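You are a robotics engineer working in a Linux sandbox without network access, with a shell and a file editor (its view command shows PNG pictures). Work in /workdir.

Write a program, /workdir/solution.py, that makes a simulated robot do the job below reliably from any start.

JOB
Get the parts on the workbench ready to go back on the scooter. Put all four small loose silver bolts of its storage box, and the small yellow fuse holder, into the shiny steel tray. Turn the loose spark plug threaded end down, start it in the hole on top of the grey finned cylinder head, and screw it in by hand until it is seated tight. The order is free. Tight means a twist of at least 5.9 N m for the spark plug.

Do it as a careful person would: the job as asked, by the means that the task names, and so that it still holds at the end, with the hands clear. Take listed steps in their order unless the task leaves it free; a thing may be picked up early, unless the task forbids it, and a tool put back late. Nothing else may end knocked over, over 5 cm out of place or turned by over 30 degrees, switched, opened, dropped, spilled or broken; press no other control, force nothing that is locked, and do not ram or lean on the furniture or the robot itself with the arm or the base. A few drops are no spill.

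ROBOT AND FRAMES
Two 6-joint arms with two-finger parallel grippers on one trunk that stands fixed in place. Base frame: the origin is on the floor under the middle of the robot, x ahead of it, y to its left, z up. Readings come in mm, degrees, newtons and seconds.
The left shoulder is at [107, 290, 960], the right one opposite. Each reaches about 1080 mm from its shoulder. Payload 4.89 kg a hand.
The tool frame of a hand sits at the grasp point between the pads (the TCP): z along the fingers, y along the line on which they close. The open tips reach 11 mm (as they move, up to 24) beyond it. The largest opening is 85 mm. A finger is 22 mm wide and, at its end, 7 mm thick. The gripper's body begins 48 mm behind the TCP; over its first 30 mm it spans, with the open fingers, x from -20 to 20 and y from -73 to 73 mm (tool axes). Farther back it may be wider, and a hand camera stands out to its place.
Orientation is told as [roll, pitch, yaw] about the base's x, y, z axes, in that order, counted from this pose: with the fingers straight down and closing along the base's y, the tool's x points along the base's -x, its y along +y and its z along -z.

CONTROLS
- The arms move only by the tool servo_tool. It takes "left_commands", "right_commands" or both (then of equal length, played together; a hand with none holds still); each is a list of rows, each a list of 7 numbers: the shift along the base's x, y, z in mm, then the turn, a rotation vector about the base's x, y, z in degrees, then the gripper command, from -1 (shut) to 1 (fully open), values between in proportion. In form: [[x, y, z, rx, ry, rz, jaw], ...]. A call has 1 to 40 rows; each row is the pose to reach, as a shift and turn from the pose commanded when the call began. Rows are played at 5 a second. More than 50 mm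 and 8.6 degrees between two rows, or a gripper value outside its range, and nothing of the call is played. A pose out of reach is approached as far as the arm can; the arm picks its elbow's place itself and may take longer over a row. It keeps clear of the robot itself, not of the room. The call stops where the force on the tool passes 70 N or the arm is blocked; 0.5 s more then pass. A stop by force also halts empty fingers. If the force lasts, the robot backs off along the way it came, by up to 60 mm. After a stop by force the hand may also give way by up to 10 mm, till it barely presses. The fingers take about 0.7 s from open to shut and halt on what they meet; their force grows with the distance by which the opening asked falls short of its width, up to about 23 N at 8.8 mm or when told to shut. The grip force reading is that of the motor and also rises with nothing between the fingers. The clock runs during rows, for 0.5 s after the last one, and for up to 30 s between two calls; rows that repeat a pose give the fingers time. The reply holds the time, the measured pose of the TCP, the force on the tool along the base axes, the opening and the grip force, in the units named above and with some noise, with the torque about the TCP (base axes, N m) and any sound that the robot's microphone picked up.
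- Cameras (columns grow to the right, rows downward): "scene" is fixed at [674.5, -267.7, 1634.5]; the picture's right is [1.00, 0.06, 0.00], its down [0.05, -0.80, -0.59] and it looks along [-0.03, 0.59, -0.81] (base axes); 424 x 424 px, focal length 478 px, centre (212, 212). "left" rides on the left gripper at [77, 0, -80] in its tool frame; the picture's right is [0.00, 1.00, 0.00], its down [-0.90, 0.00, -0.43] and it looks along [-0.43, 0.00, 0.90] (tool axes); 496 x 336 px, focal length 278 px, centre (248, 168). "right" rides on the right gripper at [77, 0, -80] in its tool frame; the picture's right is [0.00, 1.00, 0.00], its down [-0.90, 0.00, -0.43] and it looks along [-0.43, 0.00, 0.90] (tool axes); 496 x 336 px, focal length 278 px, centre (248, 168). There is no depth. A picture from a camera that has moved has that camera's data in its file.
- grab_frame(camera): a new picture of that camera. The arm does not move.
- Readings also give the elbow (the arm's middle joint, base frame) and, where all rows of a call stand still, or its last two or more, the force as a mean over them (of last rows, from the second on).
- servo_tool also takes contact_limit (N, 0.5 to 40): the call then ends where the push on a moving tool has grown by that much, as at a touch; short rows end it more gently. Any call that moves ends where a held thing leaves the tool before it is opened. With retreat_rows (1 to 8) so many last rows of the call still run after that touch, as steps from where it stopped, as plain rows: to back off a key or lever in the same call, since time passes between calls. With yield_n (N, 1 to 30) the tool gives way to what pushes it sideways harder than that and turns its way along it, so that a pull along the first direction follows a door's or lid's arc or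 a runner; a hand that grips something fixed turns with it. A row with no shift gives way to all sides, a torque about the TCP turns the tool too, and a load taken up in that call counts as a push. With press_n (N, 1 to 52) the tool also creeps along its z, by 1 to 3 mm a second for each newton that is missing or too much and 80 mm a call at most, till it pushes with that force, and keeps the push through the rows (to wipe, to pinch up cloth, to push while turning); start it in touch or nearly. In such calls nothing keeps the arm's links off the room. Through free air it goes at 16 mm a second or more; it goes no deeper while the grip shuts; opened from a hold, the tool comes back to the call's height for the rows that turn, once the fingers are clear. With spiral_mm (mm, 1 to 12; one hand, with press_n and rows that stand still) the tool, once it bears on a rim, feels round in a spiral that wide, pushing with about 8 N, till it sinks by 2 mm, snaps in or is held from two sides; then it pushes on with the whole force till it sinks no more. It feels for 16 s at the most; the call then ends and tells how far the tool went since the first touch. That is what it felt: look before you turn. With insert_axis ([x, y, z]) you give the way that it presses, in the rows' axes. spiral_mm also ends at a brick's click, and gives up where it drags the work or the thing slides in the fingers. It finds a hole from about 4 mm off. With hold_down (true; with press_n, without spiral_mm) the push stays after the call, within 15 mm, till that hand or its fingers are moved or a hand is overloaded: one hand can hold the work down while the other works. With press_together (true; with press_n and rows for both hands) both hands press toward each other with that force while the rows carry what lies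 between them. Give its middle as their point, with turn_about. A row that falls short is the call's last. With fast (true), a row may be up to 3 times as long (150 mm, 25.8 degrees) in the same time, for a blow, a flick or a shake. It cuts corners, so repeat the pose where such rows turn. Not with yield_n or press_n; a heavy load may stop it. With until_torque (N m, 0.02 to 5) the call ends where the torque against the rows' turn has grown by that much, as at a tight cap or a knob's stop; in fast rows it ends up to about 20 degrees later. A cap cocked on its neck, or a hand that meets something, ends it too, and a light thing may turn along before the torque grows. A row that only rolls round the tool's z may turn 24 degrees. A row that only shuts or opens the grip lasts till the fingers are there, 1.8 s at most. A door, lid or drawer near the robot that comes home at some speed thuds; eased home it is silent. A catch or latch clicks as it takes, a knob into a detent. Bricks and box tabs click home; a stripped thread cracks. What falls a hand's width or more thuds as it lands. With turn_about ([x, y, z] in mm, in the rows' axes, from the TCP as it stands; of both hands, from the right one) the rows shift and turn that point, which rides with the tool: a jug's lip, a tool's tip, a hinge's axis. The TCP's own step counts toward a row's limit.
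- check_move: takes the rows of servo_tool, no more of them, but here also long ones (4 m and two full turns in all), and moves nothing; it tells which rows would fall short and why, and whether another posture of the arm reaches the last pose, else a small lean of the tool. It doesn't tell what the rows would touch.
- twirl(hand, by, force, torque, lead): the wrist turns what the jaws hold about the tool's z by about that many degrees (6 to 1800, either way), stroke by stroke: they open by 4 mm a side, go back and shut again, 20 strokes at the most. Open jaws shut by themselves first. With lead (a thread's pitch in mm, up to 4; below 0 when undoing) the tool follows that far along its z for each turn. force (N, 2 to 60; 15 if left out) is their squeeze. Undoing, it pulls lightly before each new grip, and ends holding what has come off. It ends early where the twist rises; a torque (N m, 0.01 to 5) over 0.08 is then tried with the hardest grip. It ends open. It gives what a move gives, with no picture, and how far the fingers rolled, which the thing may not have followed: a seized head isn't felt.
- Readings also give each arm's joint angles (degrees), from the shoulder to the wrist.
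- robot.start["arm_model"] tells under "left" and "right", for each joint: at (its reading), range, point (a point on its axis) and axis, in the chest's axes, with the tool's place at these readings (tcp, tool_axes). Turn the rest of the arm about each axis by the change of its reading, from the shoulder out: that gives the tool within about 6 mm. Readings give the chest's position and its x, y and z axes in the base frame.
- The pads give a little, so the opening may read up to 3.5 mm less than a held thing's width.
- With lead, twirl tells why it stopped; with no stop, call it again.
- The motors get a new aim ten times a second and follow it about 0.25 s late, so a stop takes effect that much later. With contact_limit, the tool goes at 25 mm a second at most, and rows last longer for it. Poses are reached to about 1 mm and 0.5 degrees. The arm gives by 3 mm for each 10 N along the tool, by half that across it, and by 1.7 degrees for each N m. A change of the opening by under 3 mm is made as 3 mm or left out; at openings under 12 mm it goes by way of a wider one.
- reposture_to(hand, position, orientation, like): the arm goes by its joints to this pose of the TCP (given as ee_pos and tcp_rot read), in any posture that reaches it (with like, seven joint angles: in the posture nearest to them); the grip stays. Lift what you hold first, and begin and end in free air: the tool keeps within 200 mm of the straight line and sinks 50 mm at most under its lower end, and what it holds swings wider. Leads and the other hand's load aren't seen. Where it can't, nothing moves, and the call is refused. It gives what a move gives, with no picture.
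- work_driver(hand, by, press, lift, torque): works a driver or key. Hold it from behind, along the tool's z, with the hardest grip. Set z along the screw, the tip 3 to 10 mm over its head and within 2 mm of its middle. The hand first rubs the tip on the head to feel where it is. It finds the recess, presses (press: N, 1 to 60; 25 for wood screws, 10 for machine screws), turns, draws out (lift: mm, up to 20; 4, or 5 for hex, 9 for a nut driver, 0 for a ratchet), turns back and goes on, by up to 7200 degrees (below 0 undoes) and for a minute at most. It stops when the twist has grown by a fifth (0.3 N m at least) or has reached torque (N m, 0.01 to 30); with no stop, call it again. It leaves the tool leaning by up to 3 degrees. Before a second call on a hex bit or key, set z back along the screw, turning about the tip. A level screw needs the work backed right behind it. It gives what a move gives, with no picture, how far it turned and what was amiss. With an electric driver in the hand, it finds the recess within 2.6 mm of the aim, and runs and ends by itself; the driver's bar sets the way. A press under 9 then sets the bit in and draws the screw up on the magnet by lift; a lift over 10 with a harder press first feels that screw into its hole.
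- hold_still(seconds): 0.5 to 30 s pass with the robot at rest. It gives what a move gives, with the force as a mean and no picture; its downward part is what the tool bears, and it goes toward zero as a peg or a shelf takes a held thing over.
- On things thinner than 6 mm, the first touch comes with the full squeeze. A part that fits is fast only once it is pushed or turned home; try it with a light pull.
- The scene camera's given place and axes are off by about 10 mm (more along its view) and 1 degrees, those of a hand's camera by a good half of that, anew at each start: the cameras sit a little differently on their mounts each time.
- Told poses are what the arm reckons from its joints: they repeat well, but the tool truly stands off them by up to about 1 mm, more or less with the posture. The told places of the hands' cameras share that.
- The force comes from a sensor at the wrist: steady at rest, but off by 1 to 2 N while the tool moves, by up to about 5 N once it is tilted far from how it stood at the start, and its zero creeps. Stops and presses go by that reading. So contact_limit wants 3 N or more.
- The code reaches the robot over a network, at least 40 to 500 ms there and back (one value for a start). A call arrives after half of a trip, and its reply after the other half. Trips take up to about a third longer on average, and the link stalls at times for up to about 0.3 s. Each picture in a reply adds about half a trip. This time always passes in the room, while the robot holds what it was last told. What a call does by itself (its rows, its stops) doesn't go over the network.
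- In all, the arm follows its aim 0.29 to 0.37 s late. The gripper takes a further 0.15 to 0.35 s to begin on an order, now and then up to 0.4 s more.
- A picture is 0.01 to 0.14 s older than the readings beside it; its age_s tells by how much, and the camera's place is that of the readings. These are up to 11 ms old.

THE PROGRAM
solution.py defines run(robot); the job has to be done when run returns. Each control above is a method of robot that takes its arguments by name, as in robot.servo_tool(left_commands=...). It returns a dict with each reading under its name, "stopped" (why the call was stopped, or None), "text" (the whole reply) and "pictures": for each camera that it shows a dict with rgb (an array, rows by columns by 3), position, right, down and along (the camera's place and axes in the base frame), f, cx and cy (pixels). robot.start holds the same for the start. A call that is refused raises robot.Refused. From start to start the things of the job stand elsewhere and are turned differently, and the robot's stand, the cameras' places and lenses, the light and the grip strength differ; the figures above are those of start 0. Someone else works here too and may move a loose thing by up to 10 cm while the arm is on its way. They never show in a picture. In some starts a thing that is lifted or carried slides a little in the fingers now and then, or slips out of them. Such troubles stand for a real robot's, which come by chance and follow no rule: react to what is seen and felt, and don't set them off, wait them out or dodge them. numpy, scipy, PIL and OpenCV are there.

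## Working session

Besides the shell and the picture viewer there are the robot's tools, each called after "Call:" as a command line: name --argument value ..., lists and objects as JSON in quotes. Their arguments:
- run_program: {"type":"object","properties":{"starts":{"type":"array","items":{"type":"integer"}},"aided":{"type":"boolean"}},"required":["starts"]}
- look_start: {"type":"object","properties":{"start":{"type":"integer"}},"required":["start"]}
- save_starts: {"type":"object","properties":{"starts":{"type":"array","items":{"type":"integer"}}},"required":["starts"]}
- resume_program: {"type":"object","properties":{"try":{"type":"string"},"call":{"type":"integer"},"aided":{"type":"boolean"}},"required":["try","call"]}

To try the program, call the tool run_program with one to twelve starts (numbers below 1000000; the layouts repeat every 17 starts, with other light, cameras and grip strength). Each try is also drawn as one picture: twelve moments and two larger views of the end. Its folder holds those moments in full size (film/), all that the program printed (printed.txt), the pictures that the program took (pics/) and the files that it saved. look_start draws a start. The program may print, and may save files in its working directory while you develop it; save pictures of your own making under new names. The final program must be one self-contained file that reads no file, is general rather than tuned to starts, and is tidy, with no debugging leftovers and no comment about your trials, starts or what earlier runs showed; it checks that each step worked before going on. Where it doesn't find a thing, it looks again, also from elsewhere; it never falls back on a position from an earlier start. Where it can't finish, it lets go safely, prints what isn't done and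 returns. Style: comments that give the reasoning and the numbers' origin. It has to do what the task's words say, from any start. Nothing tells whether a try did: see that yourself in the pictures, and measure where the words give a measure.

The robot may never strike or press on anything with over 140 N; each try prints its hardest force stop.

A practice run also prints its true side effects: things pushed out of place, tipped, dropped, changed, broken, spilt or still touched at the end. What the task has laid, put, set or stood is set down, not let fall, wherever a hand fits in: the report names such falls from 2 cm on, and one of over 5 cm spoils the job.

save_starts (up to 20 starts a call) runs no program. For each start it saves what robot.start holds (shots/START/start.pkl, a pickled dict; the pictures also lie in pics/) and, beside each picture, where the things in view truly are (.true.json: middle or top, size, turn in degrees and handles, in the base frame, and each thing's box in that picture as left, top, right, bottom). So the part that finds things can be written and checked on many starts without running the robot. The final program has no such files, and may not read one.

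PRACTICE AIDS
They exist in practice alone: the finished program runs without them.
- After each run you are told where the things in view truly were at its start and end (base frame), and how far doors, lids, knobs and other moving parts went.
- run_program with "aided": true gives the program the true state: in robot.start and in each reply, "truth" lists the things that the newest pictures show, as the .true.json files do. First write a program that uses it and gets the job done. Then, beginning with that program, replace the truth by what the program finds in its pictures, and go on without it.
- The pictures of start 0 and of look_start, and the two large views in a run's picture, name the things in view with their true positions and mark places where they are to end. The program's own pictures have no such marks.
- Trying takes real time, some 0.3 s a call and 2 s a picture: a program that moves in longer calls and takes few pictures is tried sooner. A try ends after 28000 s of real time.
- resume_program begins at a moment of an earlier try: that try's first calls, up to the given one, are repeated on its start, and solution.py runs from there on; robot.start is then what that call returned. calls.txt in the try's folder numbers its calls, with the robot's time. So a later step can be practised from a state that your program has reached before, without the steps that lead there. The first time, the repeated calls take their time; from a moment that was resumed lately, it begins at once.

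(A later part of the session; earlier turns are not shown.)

```bash
cd /workdir; ls; wc -l src/*.py; cat solution.py; cat src/a_motion.py
```

```text
__pycache__
cal.pkl
cal0.pkl
cal1.pkl
dev.py
devlog.py
dm.py
mont.py
pics
rp.py
runs
shots
solution.py
src
start0
t_b.py
t_bolt.py
t_cal.py
t_f.py
t_h.py
t_mos.py
t_r.py
t_x.py
t_y.py
v
  195 src/a_motion.py
  167 src/b_views.py
  194 src/c_find.py
  105 src/d_room.py
  230 src/e_work.py
   94 src/f_parts.py
  208 src/g_plug.py
  145 src/h_spanner.py
 1338 total
import sys; sys.path.insert(0,'/workdir')
from devlog import *
import e_work, f_parts, g_plug, h_spanner
from h_spanner import *
trace(Workplace,'survey','examine','pick','set_down'); trace(e_work,'calibrate')
trace(g_plug,'sight_hole','plug_top','find_flats','start_thread','as_held','lay_plug_out'); trace(h_spanner,'fit_socket','lever','pull_spanner','lay_spanner','as_held')
def run(robot):
    work=Workplace(Spy(robot))
    try:
        work.survey(); [log('  ',k,short(f)) for k,f in work.room.things]; log('marks',len(work.marks),[c.mount for c in work.cameras.values()])
        hole=start_plug(work); log('hole',hole)
        centre,corners=run_down(work,hole); log(centre,corners)
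        log(tighten(work,centre,corners))
        work.park(work.arm)
    except Exception: log(traceback.format_exc())
import numpy as np
import cv2
from scipy import ndimage, optimize
from scipy.spatial.transform import Rotation

UP = np.array([0.0, 0.0, 1.0])
TOOL_DOWN = np.diag([-1.0, 1.0, -1.0])      # the tool's axes at roll, pitch, yaw = 0


class Trouble(Exception):
    """A step did not work; the message says what was seen or felt."""


class Lost(Trouble):
    """What the fingers carried has slipped out."""


def unit(v):
    return np.asarray(v, float) / np.linalg.norm(v)


def turn(rotvec):
    """Rotation matrix of a rotation vector in degrees."""
    return cv2.Rodrigues(np.radians(np.asarray(rotvec, float)))[0]


def rotvec(R):
    return Rotation.from_matrix(R).as_rotvec(degrees=True)


def heading(deg):
    return np.array([np.cos(np.radians(deg)), np.sin(np.radians(deg)), 0.0])


def bearing(v):
    return float(np.degrees(np.arctan2(v[1], v[0])))


def wrap(deg, period=360.0):
    return (deg + period / 2) % period - period / 2


def at(xy, z):
    return np.array([xy[0], xy[1], z], float)


def attitude(yaw, lean=(0.0, 0.0, 0.0)):
    """Tool axes: fingers down and turned by yaw, then swung toward the level vector lean by its length in degrees."""
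    return turn(np.cross(lean, UP)) @ turn(yaw * UP) @ TOOL_DOWN


def yaw_and_lean(R):
    """The inverse of attitude."""
    level = at(R[:, 2], 0)
    lean = level / max(np.linalg.norm(level), 1e-9) * np.degrees(np.arccos(np.clip(-R[2, 2], -1, 1)))
    return bearing(-(turn(np.cross(lean, UP)).T @ R)[:, 0]), lean


class Chain:
    """An arm's kinematics from robot.start["arm_model"], to plan within reach and joint limits."""

    def __init__(self, start, side):
        model = start["arm_model"][side]
        chest, axes = np.array(start["chest position"]), np.array(start["chest axes"]).T
        self.used = [i for i, (low, high) in enumerate(model["range"]) if high > low]
        self.q0 = np.array(model["at"])[self.used]
        self.points = np.array(model["point"])[self.used] @ axes.T + chest
        self.axes = np.array([unit(a) for a in np.array(model["axis"])[self.used] @ axes.T])
        self.tcp, self.tool = axes @ model["tcp"] + chest, axes @ np.array(model["tool_axes"]).T
        self.base = self.points[0]
        # Stay 4 degrees off all stops, and well off the stretched elbow and the flat wrist, where the arm loses a direction.
        self.low, self.high = (np.array(model["range"])[self.used] + [4, -4]).T
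        self.low[2] = 14
        self.low[4], self.high[4] = 20, 160

    def forward(self, q):
        R, t, points, axes = np.eye(3), np.zeros(3), [], []
        for point, axis, change in zip(self.points, self.axes, q - self.q0):
            points.append(R @ point + t)
            axes.append(R @ axis)
            R = R @ turn(axis * change)
            t = points[-1] - R @ point
        return R @ self.tcp + t, R @ self.tool, np.array(points), np.array(axes)

    def follow(self, q, poses):
        """Joint angles at the end of a row of near poses, or None if it leaves the arm's range."""
        for p, R in poses:
            for _ in range(12):
                tcp, tool, points, axes = self.forward(q)
                miss = np.r_[p - tcp, 200 * cv2.Rodrigues(R @ tool.T)[0].ravel()]    # 200 mm weighs a radian
                if np.abs(miss).max() < 0.5:
                    break
                J = np.vstack([np.cross(axes, tcp - points).T, 200 * axes.T])
                q = q + np.clip(np.degrees(np.linalg.solve(J.T @ J + 25 * np.eye(6), J.T @ miss)), -20, 20)
            else:
                return None
            if (q < self.low).any() or (q > self.high).any():
                return None
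        return q

    def route(self, q, start, goal, step=45.0):
        """Poses of a straight move, with the wrist going round the way its stops allow; and the last joint angles."""
        (p0, R0), (p1, R1) = start, goal
        (yaw0, lean0), (yaw1, lean1) = yaw_and_lean(R0), yaw_and_lean(R1)
        short = wrap(yaw1 - yaw0)
        for spin in (short, short - np.copysign(360, short)):
            swing = np.linalg.norm(lean1 - lean0)
            # Rows may be 50 mm and 8.6 degrees apart.
            n = int(np.ceil(max(np.linalg.norm(p1 - p0) / step, (abs(spin) + swing) / 8, 1)))
            poses = [(p0 + (p1 - p0) * s, attitude(yaw0 + spin * s, lean0 + (lean1 - lean0) * s))
                     for s in np.arange(1, n + 1) / n]
            end = self.follow(q, poses)
            if end is not None:
                return poses, end
        return None, None


class Arm:
    """One arm with its gripper and force sensor."""

    def __init__(self, robot, side):
        self.robot, self.side = robot, side
        self.chain = Chain(robot.start, side)
        self.opening = 85.0
        self.load = None                # points of what the fingers carry, in tool axes
        self.read(robot.start)

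    def read(self, reply):
        get = lambda name: reply[f"{self.side}_{name}"]
        self.p = np.array(get("ee_pos"), float)
        self.R = Rotation.from_euler("xyz", get("tcp_rot"), degrees=True).as_matrix() @ TOOL_DOWN
        self.q = np.array(get("joint angles"), float)[self.chain.used]
        self.force, self.moment = np.array(get("ft_force"), float), np.array(get("moment"), float)
        self.width = float(get("grip_width"))
        if self.load is not None and self.width < 3:
            self.load = None
            raise Lost(f"it slipped out of the {self.side} hand at {np.round(self.p)}")

    def rest(self, seconds=0.5):
        self.read(self.robot.hold_still(seconds=seconds))

    def play(self, rows, **options):
        """Plays rows of shift and turn with the opening last asked for; tells why they were stopped, if so."""
        rows = [[float(v) for v in row] + [self.opening / 42.5 - 1] for row in rows]
        reply = self.robot.servo_tool(**{f"{self.side}_commands": rows}, **options)
        self.read(reply)
        if reply["stopped"] and self.load is not None:
            self.rest()                 # fingers that have lost their load need a moment to shut
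        return reply["stopped"]

    def grip(self, opening):
        self.opening = float(opening)
        self.play([np.zeros(6)])
        return self.width

    def reaches(self, *poses):
        """Whether the arm can go through these poses, one after the other, from where it is."""
        q, here = self.q, (self.p, self.R)
        for pose in poses:
            q, here = self.chain.route(q, here, pose, step=100)[1], pose
            if q is None:
                return False
        return True

    def move(self, p, R, step=45.0, **options):
        """A straight move; tells why it was stopped, if so."""
        poses = self.chain.route(self.q, (self.p, self.R), (p, R), step)[0]
        if poses is None:
            raise Trouble(f"the {self.side} arm does not reach {np.round(p)}")
        while poses:
            # A call takes 40 rows, and its rotation vectors are unique only below half a turn.
            turns = [rotvec(Rk @ self.R.T) for _, Rk in poses[:40]]
            n = next((k for k, t in enumerate(turns) if np.linalg.norm(t) > 165), len(turns))
            stopped = self.play([np.r_[pk - self.p, t] for (pk, _), t in zip(poses[:n], turns)], **options)
            if stopped:
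                return stopped
            poses = poses[n:]
        return None

    def go(self, p, R, within=3.0):
        """A move through free air. Rows count from the commanded pose, so a second move takes out what the first has missed."""
        for _ in range(3):
            stopped = self.move(p, R)
            if stopped:
                raise Trouble(f"the {self.side} arm was stopped at {np.round(self.p)}: {stopped}")
            # A degree of the tool's turn moves the finger tips and what they hold by about a millimetre.
            miss = max(np.linalg.norm(p - self.p), np.linalg.norm(rotvec(R @ self.R.T)))
            if miss < within:
                return
        if miss > 3:
            raise Trouble(f"the {self.side} arm fell short of {np.round(p)}")

    def feel(self, p, R, step=2.0, limit=4):
        """Moves till the push has grown by limit newtons; tells whether it has. Rows of 2 mm overshoot a touch by about 6 N."""
        return self.move(p, R, step, contact_limit=limit) is not None
```

```bash
cd /workdir; cat src/d_room.py src/e_work.py
```

```text
from c_find import *


def block(x, y, z, step):
    """Points that fill a box, at most step apart."""
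    spans = [np.linspace(low, high, int(np.ceil((high - low) / step)) + 1) for low, high in (x, y, z)]
    return np.stack(np.meshgrid(*spans), axis=-1).reshape(-1, 3)


def tip_length(opening):
    """How far the finger tips reach beyond the TCP: they swing forward on an arc as they shut."""
    return np.interp(opening, [0, 30, 60, 85], [24.5, 23.5, 19, 11])


def hand_points(opening):
    """Points on the gripper, its camera and the wrist, in tool axes."""
    tip, gap = tip_length(opening), opening / 2
    # Each slice of a finger: how far behind the tip, half its width, its outer side.
    slices = (0, 11, gap + 7), (10, 11, gap + 9), (22, 11, gap + 16), (36, 14, gap + 25), (55, 20, 50 + gap / 2), (85, 20, 73)
    finger = np.vstack([block((-half, half), (gap, outer), (tip - back,) * 2, 8 + back / 4) for back, half, outer in slices])
    camera = block((52, 102), (-27, 27), (-105, -55), 26)
    wrist = [radius * heading(angle) + z * UP for z, radius in ((-90, 42), (-150, 45), (-210, 60), (-280, 75)) for angle in range(0, 360, 30)]
    return np.vstack([finger, finger * [1, -1, 1], camera, wrist])


# What the known things take up: regions in the axes of their shapes, each with its height. The first holds all the others.
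BODIES = {"head": [(box(-90, 90, 97), 0), (box(-76, 76, 96), 24), (box(-90, 90, 36), 80), (box(-56, 56, 56), 100)],
          "tray": [(rim(-60, 8), 0), (rim(-12, -5), 12), (rim(-5, 0), 26)],
          "spanner": [(both(box(-86, 86, 19), box(-86, -59, 98)), 0), (both(box(-78, 78, 11), box(-78, -67, 90)), 24)],
          "plug": [(box(-39, 39, 15), 0), (box(-33, 33, 9), 18)],
          "fuse": [(box(-24, 52, 15), 0), (box(-18, 46, 9), 14)],
          "bolt": [(ring(0, 17), 0), (ring(0, 10), 22)],
          "standing plug": [(ring(0, 12), 165)],
          "standing spanner": [(ring(0, 92), 256)]}


class Room:
    """How high things stand on the bench. A place is empty wherever a camera sees bare wood behind it."""

    LEVELS = np.array([1, 8, 16, 24, 32, 44, 58, 72, 86, 100, 125, 150, 190, 260])

    def __init__(self, views, bench, marks):
        self.patch, self.bench = Patch([630, 0, bench], (480, 840), 3), bench
        self.xy = self.patch.points()[..., :2]
        self.top = self.outline(Chart(views, self.patch), marks)
        woods = [wooden(view.tones).astype(np.float32) for view in views]
        self.carved, standing = np.zeros(self.top.shape), self.top
        for level, above in zip(self.LEVELS, np.r_[self.LEVELS[1:], 260]):
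            layer = Patch(at(self.patch.middle, bench + level), self.patch.half * self.patch.scale, self.patch.scale)
            drawn = [view.draw(layer, wood, farthest=700) for view, wood in zip(views, woods)]
            shown, bare = sum(ok * 1 for _, ok in drawn), sum(ok * (wood > 0.5) for wood, ok in drawn)
            # Metal may mirror the wood in one view, so a third of them, or three, have to agree.
            standing = standing & (bare < np.clip(shown / 3, 1, 3))
            if level == self.LEVELS[0]:
                standing = ndimage.binary_opening(standing & (shown > 0), np.ones((2, 2)))
            self.carved[standing] = above
        self.carved = ndimage.grey_closing(self.carved, 5)      # brown labels and the like carve narrow holes
        self.things, self.ways = [], None

    def outline(self, chart, marks):
        """The bench top: the hull of the well lit wood that has marks at its level. The floor may be as brown."""
        labels, _ = ndimage.label(ndimage.binary_opening(chart.seen & wooden(chart.tones) & (chart.light > -0.4), iterations=2))
        counts = np.bincount(labels[self.cells(marks)])
        wood = np.isin(labels, np.flatnonzero(counts > len(marks) / 20)) & (labels > 0)
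        hull = cv2.convexHull(np.argwhere(wood)[:, ::-1].astype(np.int32))
        return ndimage.binary_erosion(cv2.fillConvexPoly(np.zeros(wood.shape, np.uint8), hull, 1), iterations=2)

    def cells(self, points):
        pixels = np.clip(np.round(self.patch.pixel(points)).astype(int), 0, np.subtract(self.patch.size, 1))
        return pixels[..., 1], pixels[..., 0]

    def on_top(self, points):
        """Whether points lie over the bench, with 15 mm to spare for a thing at its edge."""
        return ndimage.binary_dilation(self.top, iterations=5)[self.cells(points)]

    def put(self, kind, found):
        """Enters a known thing; its true outline replaces the carved one, which is far too high for wide things."""
        self.carved[inside(found, BODIES[kind][0][0], self.xy) & ((self.carved <= 44) | (kind in ("head", "tray")))] = 0
        self.things.append((kind, found))
        self.ways = None

    def take(self, found):
        self.things = [thing for thing in self.things if thing[1] is not found]
        self.ways = None

    def all(self, kind):
        return [found for name, found in self.things if name == kind]

    def vacant(self, points):
        """Where a small part may lie: on the bench, and neither within a known thing nor within a tall one."""
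        taken = [inside(found, BODIES[kind][0][0], points) for kind, found in self.things if kind != "bolt"]
        return self.on_top(points) & (self.carved[self.cells(points)] <= 44) & ~np.any(taken, axis=0)

    def height(self):
        known = [inside(found, region, self.xy) * height for kind, found in self.things for region, height in BODIES[kind]]
        return np.max([self.carved, *known], axis=0)

    def clearance(self, points):
        """The least sideways room between the points and what stands higher than they are; below 0 inside a thing."""
        if self.ways is None:
            height = self.height()
            way = lambda free: np.minimum(cv2.distanceTransform(free.astype(np.uint8), cv2.DIST_L2, 5), 40)
            self.ways = np.array([way(height <= level) - way(height > level) - 0.5 for level in self.LEVELS]) * self.patch.scale
        levels = np.maximum(np.searchsorted(self.LEVELS, points[..., 2] - self.bench, side="right") - 1, 0)
        return float(self.ways[(levels, *self.cells(points))].min())
from d_room import *
from itertools import product

CAMERA, SIGHT = np.array([77.0, 0.0, -80.0]), unit([-0.43, 0.0, 0.90])      # a hand camera's place and axis in tool axes
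SHAPES = {"tray": TRAY, "spanner": SPANNER, "fuse": FUSE, "plug": PLUG}
SURE = 0.7                                                                  # the least score at which a shape counts as seen

# One way to do something: what speaks against it (in mm of room), the arm, the fingers' opening and the tool's poses.
Option = namedtuple("Option", "cost arm opening poses")


class Workplace:
    """The two arms, of which one works while the other is parked, and what is known of the bench."""

    # The left camera's stations for a survey: x, y, the tool's yaw, and the angle by which the view slants forward.
    # They show each spot in reach three times or so; the turned ones show how high things are and the camera's errors.
    STATIONS = ((420, 430, 0, 8), (420, 130, 0, 8), (540, 130, 0, 25), (620, 260, -75, 25), (690, 150, 0, 28),
                (730, 430, 0, 28), (560, 430, 0, 25), (660, 400, 70, 25), (780, 330, 150, 5), (620, 60, 90, 20))

    def __init__(self, robot):
        self.robot = robot
        self.arms = [Arm(robot, "left"), Arm(robot, "right")]
        self.cameras = {arm: Camera() for arm in self.arms}
        self.chest = robot.start["chest position"][2]
        self.arm = self.room = self.bench = self.marks = None
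        self.origin = None              # the pose at which the load was taken up
        self.fixed = {}                 # the head and what stands on it, by kind
        self.surveys = 0

    def see(self):
        arm = self.arm
        arm.rest()                                              # a picture is older than the readings beside it
        picture = self.robot.grab_frame(camera=arm.side)["pictures"][arm.side]
        return View(picture, self.cameras[arm], arm.width)

    def park(self, arm):
        """Beside the robot, over shoulder height and out of the other arm's way."""
        self.arm, pose = arm, ([350, np.copysign(480, arm.chain.base[1]), self.chest + 190], TOOL_DOWN)
        arm.go(*pose) if self.room is None else self.travel(*pose)
        self.arm = None

    def use(self, arm):
        if self.arm not in (None, arm):
            self.park(self.arm)
        self.arm = arm

    def nearest(self, *points):
        """The arms, first the one that has less far to reach."""
        return sorted(self.arms, key=lambda arm: max(np.linalg.norm((p - arm.chain.base)[:2]) for p in points))

    def sweep(self):
        """Pictures of all that the arms reach, from 240 mm over the shoulders; each new sweep takes them from elsewhere."""
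        views, shift = [], min(self.surveys, 1) * 50 * heading(140 * self.surveys)
        for arm in sorted(self.arms, key=lambda arm: arm is not self.arm):
            self.use(arm)
            self.park(arm)
            self.use(arm)
            arm.opening, sign = 85, np.sign(arm.chain.base[1])
            for x, y, yaw, slant in self.STATIONS:
                R = attitude(sign * yaw, (slant - 25.5) * heading(sign * yaw))
                p = [x, sign * y, self.chest + 240] + shift - R @ CAMERA
                if arm.reaches((p, R)):
                    arm.go(p, R, within=10)
                    views.append(self.see())
        self.surveys += 1
        return views

    def survey(self):
        """Looks over the whole bench and enters in a new room what it finds."""
        if self.room is None:
            for arm in self.arms:
                self.park(arm)
        views = self.sweep()
        if self.bench is None:
            for camera in self.cameras.values():
                camera.learn_wood([view for view in views if view.camera is camera])
            self.bench, self.marks = calibrate(views, rough_level(views, self.chest - np.arange(60, 340, 10)))
        room = self.room = Room(views, self.bench, self.marks)
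        corners = room.xy[room.top & (np.linalg.norm(room.xy, axis=-1) < 1150)]
        middle, half = at((corners.min(axis=0) + corners.max(axis=0)) / 2, self.bench), np.ptp(corners, axis=0) / 2 + 15
        if "head" not in self.fixed:                            # it is bolted down, and the plug will hide its hole
            hole = find(views, HOLE, middle, half, room.on_top)
            if hole.score > SURE:
                self.fixed["head"] = hole._replace(yaw=find(views, BOARD, at(hole.point, self.bench), 6).yaw)
        for kind, found in self.fixed.items():
            room.put(kind, found)
        for kind, shape in SHAPES.items():
            found = find(views, shape, middle, half, room.on_top if shape.radius > 60 else room.vacant)
            if found.score > SURE:
                room.put(kind, found)
        for bolt in find_bolts(Chart(views, Patch(middle + 9 * UP, half, 1.2))):
            if bolt.score > 0.5 and room.vacant(bolt.point):
                room.put("bolt", bolt)

    def known(self, kind):
        """The surest thing of this kind in the room."""
        if not self.room.all(kind):
            raise Trouble(f"no {kind} is to be seen")
        return max(self.room.all(kind), key=lambda found: found.score)

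    def fix(self, kind, point):
        """Notes a thing that stands on the head, or with None that it is gone."""
        self.room.take(self.fixed.pop(kind, None))
        if point is not None:
            self.fixed[kind] = Found(1, point, 0)
            self.room.put(kind, self.fixed[kind])

    def choose(self, options, enough=10, least=-6):
        """The best option within reach. Room round the hand counts up to enough; the map is good to about 6 mm."""
        rated = []
        for option in options:
            hand = hand_points(option.opening)
            room = min(self.room.clearance(p + hand @ R.T) for p, R in option.poses)
            if room >= least:
                rated.append((option.cost - min(room, enough), option))
        return next((option for _, option in sorted(rated, key=lambda r: r[0]) if option.arm.reaches(*option.poses)), None)

    def travel(self, p, R):
        """Up, across and down, as low as is clear: what slips out then does not fall far."""
        arm, p = self.arm, np.asarray(p, float)
        points = np.vstack([hand_points(arm.opening), hand_points(arm.width)] + ([] if arm.load is None else [arm.load]))
        over, beside = (25, 12) if arm.load is None else (6, 8)
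        for z in np.arange(min(arm.p[2], p[2]), self.bench + 420, 10):
            start, end = (at(arm.p, max(z, arm.p[2])), arm.R), (at(p, max(z, p[2])), R)
            poses = arm.chain.route(arm.q, start, end, step=15)[0] if arm.reaches(start) else None
            swept = np.array([pk + points @ Rk.T for pk, Rk in [start] + (poses or [])]) - over * UP
            if poses and swept[..., 2].min() > self.bench + 8 and self.room.clearance(swept) > beside:
                break
        else:
            raise Trouble(f"the {arm.side} arm has no clear way to {np.round(p)}")
        for pose in start, end, (p, R):
            if np.linalg.norm(pose[0] - arm.p) > 1 or np.linalg.norm(rotvec(pose[1] @ arm.R.T)) > 0.5:
                arm.go(*pose)

    def look(self, point, distance, yaw):
        """A picture with the point in its middle, taken with the fingers open and about at this yaw."""
        arm, outward = self.arm, unit(at(point - self.arm.chain.base, 0))
        options = []
        for farther, lean, off in product((0, 50, 100), (0, 20, 35), (0, 30, -30, 70, -70, 120, -120)):
            R = attitude(yaw + off, lean * outward)
            p = point - R @ ((distance + farther) * SIGHT + CAMERA)
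            options.append(Option(farther / 20 + lean / 10 + abs(off) / 30, arm, 85, [(p - 25 * UP, R), (p, R)]))
        option = self.choose(options, enough=15, least=12)
        if option is None:
            raise Trouble(f"the {arm.side} arm finds no place to look at {np.round(point)}")
        self.travel(*option.poses[-1])
        if arm.width < 80:
            arm.grip(85)
        return self.see()

    def examine(self, kind, guess):
        """Finds a thing from close by, also if someone has moved it by up to 10 cm, and enters it anew."""
        arm, room = self.arm, self.room
        near, last = 200 if kind in ("bolt", "fuse", "plug") else 300, guess
        outward = bearing(guess.point - arm.chain.base)
        yaw = outward if guess.yaw is None else outward + wrap(guess.yaw - outward, 180)
        room.take(guess)
        for distance, off in (near, 0), (near + 120, 0), (near, 90), (near, -90), (near, 0):
            room.put(kind, last)
            view = self.look(last.point, distance, yaw + off)
            room.take(last)
            if kind == "bolt":
                bolts = [b for b in find_bolts(Chart([view], Patch(last.point, 135, 0.6))) if b.score > 0.4 and room.vacant(b.point)]
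                found = min(bolts, key=lambda b: np.linalg.norm(b.point - last.point), default=None)
            else:
                found = find([view], SHAPES[kind], last.point - SHAPES[kind].height * UP, 115)
                found = found if found.score > SURE else None
            if found and distance == near and np.linalg.norm(found.point - last.point) < 25:
                for other in room.all(kind):
                    if np.linalg.norm((other.point - found.point)[:2]) < 14:
                        room.take(other)
                room.put(kind, found)
                return found
            last = found or last
        raise Trouble(f"the {kind} is not to be seen near {np.round(guess.point)}")

    def pick(self, option, widths, load):
        """Closes the fingers at the option's pose; load is the points of the thing, in the base frame."""
        self.use(option.arm)
        arm, (p, R) = option.arm, option.poses[0]
        arm.opening = option.opening
        self.travel(p + 28 * UP, R)
        arm.go(p + 28 * UP, R, within=0.6)
        if arm.feel(p, R, step=4) and arm.p[2] > p[2] + 3:
            arm.go(p + 40 * UP, R)
            raise Trouble(f"the fingers met something {arm.p[2] - p[2]:.0f} mm over {np.round(p)}")
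        width = arm.grip(0)
        if not widths[0] < width < widths[1]:
            arm.grip(option.opening)
            arm.go(p + 40 * UP, R)
            raise Trouble(f"the fingers closed to {width:.0f} mm at {np.round(p)}")
        arm.load, self.origin = (load - arm.p) @ arm.R, (arm.p, arm.R)
        # Something may overhang the thing, as the head's ports do: then it is first drawn out sideways.
        points = arm.p + 3 * UP + np.vstack([hand_points(width), arm.load]) @ arm.R.T
        shifts = [np.zeros(3)] + [18 * heading(angle) for angle in range(0, 360, 30)]
        shift = max(shifts, key=lambda shift: min(self.room.clearance(points + shift), 5))
        if shift.any():
            arm.go(arm.p + 3 * UP, R)
            arm.go(arm.p + shift, R)

    def set_down(self, p, R, early=6):
        """Lowers the load till it touches, at p or up to early mm higher, and lets go; tells whether it did."""
        arm = self.arm
        self.travel(p + 22 * UP, R)
        touched = arm.feel(p + 8 * UP, R, step=4) or arm.feel(p - 6 * UP, R)
        if not touched or arm.p[2] > p[2] + early:
            arm.go(p + 30 * UP, R)
            return False
        arm.go(arm.p + 1.5 * UP, R)                             # takes the push off, or the thing springs out
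        arm.load = None
        arm.grip(arm.width + 13)
        arm.go(arm.p + 45 * UP, R)
        return True

    def let_go(self):
        """After a trouble: what the hand still holds goes back to where it lay, or else down onto what is there."""
        arm = self.arm
        if arm is None or arm.load is None:
            return
        p, R = self.origin
        try:
            if self.set_down(p, R, early=22):
                return
        except Trouble as trouble:
            print(f"While laying down: {trouble}")
        if arm.load is not None:
            arm.load = None
            arm.feel(at(arm.p, p[2] - 10), arm.R, step=4)
            arm.grip(arm.width + 13)
            arm.move(arm.p + 45 * UP, arm.R)
```

```bash
cd /workdir; cat src/f_parts.py src/g_plug.py
```

```text
from e_work import *

# Places in the tray's axes, far enough apart and from its walls for the open fingers. The first is for the fuse holder.
SLOTS = {"fuse": [(21, 18), (21, 0)], "bolt": [(-42, 18), (-42, -18), (42, -18), (0, -18), (-21, 0), (21, -8)]}
TRAY_FLOOR = 4


def from_above(point, R, floor):
    """The tool's place that has the shut finger tips over the point, with their lowest corner 2 mm over the floor."""
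    return at(point, floor + 2 + 11 * abs(R[2, 0]) + 12 * abs(R[2, 1])) - tip_length(12) * R[:, 2]


def grips(arm, part, floor, openings, skews):
    """Ways to take a lying part from above: across it, or askew, leaning or less open where a neighbour is in the way."""
    outward = bearing(part.point - arm.chain.base)
    axis = outward if part.yaw is None else part.yaw
    for opening, skew, back, lean in product(openings, skews, (0, 180), (0, 15, -15, 30, -30)):
        yaw = axis + skew + back
        R = attitude(yaw, lean * heading(yaw))
        cost = (openings[0] - opening) / 3 + abs(lean) / 6 + abs(wrap(yaw - outward)) / 200
        yield Option(cost + (0 if part.yaw is None else abs(skew) / 8), arm, opening, [(from_above(part.point, R, floor), R)])


def stow(work, kind, guess, slots):
    """Takes one small part and sets it down in the first of the slots that is free."""
    room, tray = work.room, work.known("tray")
    work.use(work.nearest(guess.point, tray.point)[0])
    arm, part = work.arm, work.examine(kind, guess)
    room.take(part)
    if kind == "fuse":
        # It is held by its yellow half, 20 mm from its middle; the pads turn it square to them.
        spot, ahead = part._replace(point=part.point - 6 * heading(part.yaw)), 20
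        option = work.choose(grips(arm, spot, work.bench, (38, 30), (0, 8, -8)))
        outline = block((-12, 52), (-9, 9), (0, 12), 10)
    else:
        spot, ahead = part, 0
        option = work.choose(grips(arm, spot, work.bench, (36, 27), range(-75, 91, 15)))
        outline = block((-9, 9), (-9, 9), (0, 21), 10)
    if option is None:
        raise Trouble(f"the fingers have no room at the {kind}")
    axis = bearing(option.poses[0][1][:, 1]) + 90
    axis += 180 * (abs(wrap(axis - (part.yaw or 0))) > 90)
    try:
        work.pick(option, (4, 25), at(spot.point, work.bench) + outline @ turn(axis * UP).T)
    except Trouble:
        room.put(kind, part)
        raise
    # The part keeps its level: the tool only turns about the upright, to lay it along or across the tray.
    offset, R = work.origin[0] - at(spot.point, work.bench) - ahead * heading(axis), work.origin[1]
    # If a part that has slipped blocks all free slots, this one may lie on top of it.
    for early, (u, v) in product((6, 18), slots):
        options = []
        for yaw in (0, 180) if kind == "fuse" else (0, 90, 180, 270):
            spin = wrap(tray.yaw + yaw - axis)
            place = at(tray.point + u * heading(tray.yaw) + v * heading(tray.yaw + 90), work.bench + TRAY_FLOOR)
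            options.append(Option(abs(spin) / 100, arm, arm.width + 13, [(place + turn(spin * UP) @ offset, turn(spin * UP) @ R)]))
        option = work.choose(options)
        if option and work.set_down(*option.poses[0], early):
            slots.remove((u, v))
            break
    else:
        raise Trouble(f"the {kind} finds no place in the tray")
    # The tray is loose too: see that it is still under the place.
    tips = option.poses[0][0] + 24 * option.poses[0][1][:, 2]
    if not inside(work.examine("tray", tray), rim(-60, -8), tips):
        raise Trouble(f"the {kind} was set down beside the tray")


def tidy_up(work):
    """Puts the fuse holder and the four bolts into the tray. Returns what is not done."""
    missing, slipped_in, slots = {"fuse": 1, "bolt": 4}, {"fuse": 0, "bolt": 0}, {kind: list(SLOTS[kind]) for kind in SLOTS}
    troubles = vain = 0
    while any(missing.values()) and troubles < 12 and vain < 3:
        kind = next((kind for kind in missing if missing[kind] and work.room.all(kind)), None)
        if kind is None or not work.room.all("tray"):
            # What slipped out over the tray, and is not on the bench when that is looked over again, lies in the tray.
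            if vain and all(missing[kind] <= slipped_in[kind] for kind in missing):
                return []
            work.survey()
            vain += 1
            continue
        try:
            stow(work, kind, work.known(kind), slots[kind])
            missing[kind], vain = missing[kind] - 1, 0
        except Trouble as trouble:
            print(f"With the {kind}: {trouble}")
            troubles += 1
            if isinstance(trouble, Lost):
                slipped_in[kind] += inside(work.known("tray"), rim(-60, 15), work.arm.p)
                work.survey()
                vain = 1
            elif work.arm.load is not None:
                work.let_go()
    return [f"{n} {kind} not in the tray" for kind, n in missing.items() if n]
from f_parts import *
from functools import partial

# The plug, measured from its threaded end: thread to 19 mm, hexagon to 30.5, ceramic to 58, terminal to 66.
PLUG_LENGTH, THREAD_LENGTH, PITCH = 66, 19, 1.0
PLUG_OUTLINE = block((-33, 33), (-8, 8), (0, 16), 9)
# The thread takes from 1.5 mm off, so spots 2 mm apart leave no gap. The first axis is the one that is less well known.
SPOTS = [(0, 0), (2, 0), (-2, 0), (1, 1.8), (-1, -1.8), (-1, 1.8), (1, -1.8), (4, 0), (-4, 0)]


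# How a rod sits in the fingers: its axes (the first runs toward its foot) and its foot, both in tool axes.
Hold = namedtuple("Hold", "axes foot")


def as_held(work, axes, foot):
    """The hold on a rod that lay so when it was gripped. The pads have centred it."""
    p, R = work.origin
    return Hold(R.T @ axes, (foot - p) @ R * [1, 0, 1])


def upright(hold, point, yaw):
    """The pose that stands the rod with its foot on the point, the fingers leaning toward yaw."""
    R = turn((yaw + 180) * UP) @ turn([0, 90, 0]) @ hold.axes.T
    return point - R @ hold.foot, R


def yaw_of(hold, R):
    """The yaw of an upright pose."""
    return bearing((R @ hold.axes)[:, 1]) + 90


def locate_hole(work):
    """Views from three sides cancel what is left of the camera's errors."""
    guess = work.known("head").point
    work.use(work.nearest(guess)[0])
    outward = bearing(guess - work.arm.chain.base)
    hole, miss = sight_hole([work.look(guess, 180, outward + off) for off in (120, 0, -120)], guess)
    if miss > 3 or abs(hole[2] - guess[2]) > 8:
        raise Trouble("the views of the hole do not agree")
    return at(hole, guess[2])


def slanted_grips(work, plug, hole):
    """The ceramic between fingers that lean 45 degrees toward the thread: a quarter turn of the wrist then stands the plug up."""
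    along = heading(plug.yaw)
    R = attitude(plug.yaw + 180, 45 * along)
    # The axis is 8 mm high; 3 mm more keep the lower corner of the fingers off the bench.
    p = at(plug.point, work.bench + 11) - 11 * along - 20 * R[:, 2]
    for arm in work.arms:
        outward = bearing(hole - arm.chain.base)
        poses = [(p, R), (p + 120 * UP, R), (hole + 80 * UP, attitude(outward, 45 * heading(outward)))]
        yield Option(np.linalg.norm(hole - arm.chain.base) / 100, arm, 30, poses)


def lay_plug_out(work, plug, hole):
    """Takes the plug from above and lays it on a free stretch of the bench, where the slanted grip works."""
    room, arm = work.room, work.nearest(plug.point, hole)[0]
    hexagon = plug._replace(point=plug.point + 8 * heading(plug.yaw))
    grip = work.choose(grips(arm, hexagon, work.bench, (36, 28), (0,)))
    if grip is None:
        raise Trouble("the fingers have no room at the plug")
    (p, R), options = grip.poses[0], []
    inner = ndimage.binary_erosion(room.top, iterations=20)[::10, ::10]
    for place, off in product(room.patch.points()[::10, ::10][inner], (-40, 40)):
        yaw = bearing(place - arm.chain.base) + off
        spin = turn((yaw - plug.yaw) * UP)
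        slanted = next(o for o in slanted_grips(work, Found(1, place, yaw), hole) if o.arm is arm)
        poses = [(place + spin @ (p - at(plug.point, work.bench)), spin @ R)] + slanted.poses[:2]
        options.append(Option(np.linalg.norm(place - plug.point) / 10, arm, 36, poses))
    # The plug's ends stand out 30 mm beyond the fingers.
    place = work.choose(options, enough=45, least=35)
    if place is None:
        raise Trouble("the bench has no free place for the plug")
    work.pick(grip, (9, 21), at(plug.point, work.bench) + PLUG_OUTLINE @ turn(plug.yaw * UP).T)
    q, S = place.poses[0]
    if not work.set_down(q, S):
        raise Trouble("the plug does not come to lie")
    spin = S @ R.T
    laid = Found(1, q + spin @ (plug.point - p), plug.yaw + bearing(spin[:, 0]))
    room.put("plug", laid)
    return laid


def start_thread(work, hole, hold):
    """Sets the held plug on the hole and turns it, spot after spot, till a light pull finds it fast."""
    arm = work.arm
    outward, twist = bearing(hole - arm.chain.base), 40
    stand, foot = partial(upright, hold), hold.foot
    option = work.choose(Option(abs(off) / 15, arm, 30, [stand(hole + height * UP, outward + off + turned) for height, turned in
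                                                         ((25, twist / 2), (0, twist / 2), (0, -twist / 2))]) for off in range(-90, 91, 15))
    if option is None:
        raise Trouble("the hand has no room at the hole")
    yaw = yaw_of(hold, option.poses[0][1])
    work.travel(*option.poses[0])
    for along, across in SPOTS:
        spot = hole + along * heading(yaw) + across * heading(yaw + 90)
        arm.go(*stand(spot + 5 * UP, yaw), within=0.4)
        arm.rest()
        free = arm.force[2]
        if not arm.feel(*stand(spot - 6 * UP, yaw), step=1.5):
            break
        arm.play([[0, 0, -2.5, 0, 0, 0]] * 3)
        arm.play([[0, 0, 0, 0, 0, -min(angle, twist)] for angle in range(5, twist + 11, 5)], turn_about=(arm.R @ foot).tolist())
        low = (arm.p + arm.R @ foot)[2]
        # The arm gives way, so it is raised bit by bit, till either the plug comes up or it pulls back.
        for _ in range(6):
            arm.play([[0, 0, 3, 0, 0, 0]] * 3)
            if arm.force[2] < free - 4.5:
                return True
            if (arm.p + arm.R @ foot)[2] > low + 3:
                break
    arm.go(*option.poses[0])
    return False


def start_plug(work):
    """Takes the plug from the bench, starts it in its hole and lets go. Returns the hole's place."""
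    plug, hole = work.known("plug"), locate_hole(work)
    for _ in range(3):
        plug = work.examine("plug", plug)
        work.room.take(plug)
        option = work.choose(slanted_grips(work, plug, hole), least=2)
        if option:
            break
        plug = lay_plug_out(work, plug, hole)
    else:
        raise Trouble("the plug lies where it cannot be taken")
    arm, axes = option.arm, turn(plug.yaw * UP)
    work.pick(option, (8, 13), at(plug.point, work.bench) + PLUG_OUTLINE @ axes.T)
    if not start_thread(work, hole, as_held(work, axes, at(plug.point, work.bench + 8) + 33 * axes[:, 0])):
        raise Trouble("the plug's thread does not take")
    arm.load = None
    arm.play([[0, 0, -3, 0, 0, 0]])                             # takes the pull off
    arm.grip(32)
    work.fix("standing plug", hole)
    arm.go(arm.p - 45 * arm.R[:, 2], arm.R)
    return hole


def plug_top(arm, centre, R):
    """The height of the plug's terminal, felt with the shut fingers."""
    above = centre + (PLUG_LENGTH + tip_length(0) + 8) * UP
    arm.go(above, R)
    arm.grip(0)
    if not arm.feel(above - (THREAD_LENGTH + 14) * UP, R):
        raise Trouble("the plug does not stand in its hole")
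    top = arm.p[2] - tip_length(0)
    arm.go(above, R)
    arm.grip(28)
    return top


def roll(arm, angle, **options):
    """Turns the upright tool about its axis, in the longest rows that are allowed for that."""
    n = int(np.ceil(abs(angle) / 23.5))
    return arm.play([[0, 0, 0, 0, 0, angle * k / n] for k in range(1, n + 1)], **options)


def find_flats(arm, flat):
    """Turns the shut fingers on, over the seated hexagon: they are forced open by 0.15 mm for each degree past its flats.

    Returns the direction of two of its corners, or None if the plug turns along.
    """
    square = False
    for _ in range(18):
        square = square or arm.width < flat + 0.45
        if square and arm.width > flat + 0.6:
            return yaw_and_lean(arm.R)[0] + (arm.width - flat) / 0.15
        roll(arm, -5)
    return None


def run_down(work, hole):
    """Screws the started plug in with the fingers till it sits. Returns its axis and the direction of two of its corners."""
    arm, centre, stroke = work.nearest(hole)[0], hole.copy(), 300
    work.use(arm)
    outward = bearing(hole - arm.chain.base)
    work.travel(hole + 115 * UP, attitude(outward))
    # The wrist's last joint goes 175 degrees to either side, so the strokes are laid evenly about its middle.
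    first = outward - arm.q[5] * np.sign(arm.chain.forward(arm.q)[3][5, 2]) + stroke / 2
    R, widths = attitude(first), []
    for _ in range(4):
        depth = hole[2] + PLUG_LENGTH - plug_top(arm, centre, R)
        for _ in range(12):
            # The tips are 3.5 mm over the hexagon's lower edge: that keeps them off the boss when the plug is down.
            arm.go(at(centre, hole[2] - min(depth, THREAD_LENGTH) + 22.5 + tip_length(16)), R, within=1.5)
            if not 14 < arm.grip(0) < 20:
                raise Trouble(f"the fingers closed to {arm.width:.0f} mm on the plug's hexagon")
            # The plug has pushed the hand onto its axis, in the direction in which the fingers close.
            centre += arm.R[:, 1] * ((arm.p - centre) @ arm.R[:, 1]) * [1, 1, 0]
            # The free thread takes 0.08 N m; the weakest grip slips over the corners at about 0.25.
            seated = roll(arm, -stroke, until_torque=0.17)
            centre += arm.R[:, 1] * ((arm.p - centre) @ arm.R[:, 1]) * [1, 1, 0]
            turned = (first - yaw_and_lean(arm.R)[0] + 20) % 360 - 20
            depth += PITCH * turned / 360
            widths.append(arm.width)
            arm.grip(28)
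            roll(arm, turned)
            if seated:
                arm.grip(0)
                corners = find_flats(arm, min(widths))
                arm.grip(28)
                if corners is not None:
                    depth = hole[2] + PLUG_LENGTH - plug_top(arm, centre, R)
                    if depth < THREAD_LENGTH - 4:
                        raise Trouble(f"the plug binds {depth:.0f} mm down its thread of {THREAD_LENGTH}")
                    return centre, corners
    raise Trouble("the plug turns but does not come to its seat")
```

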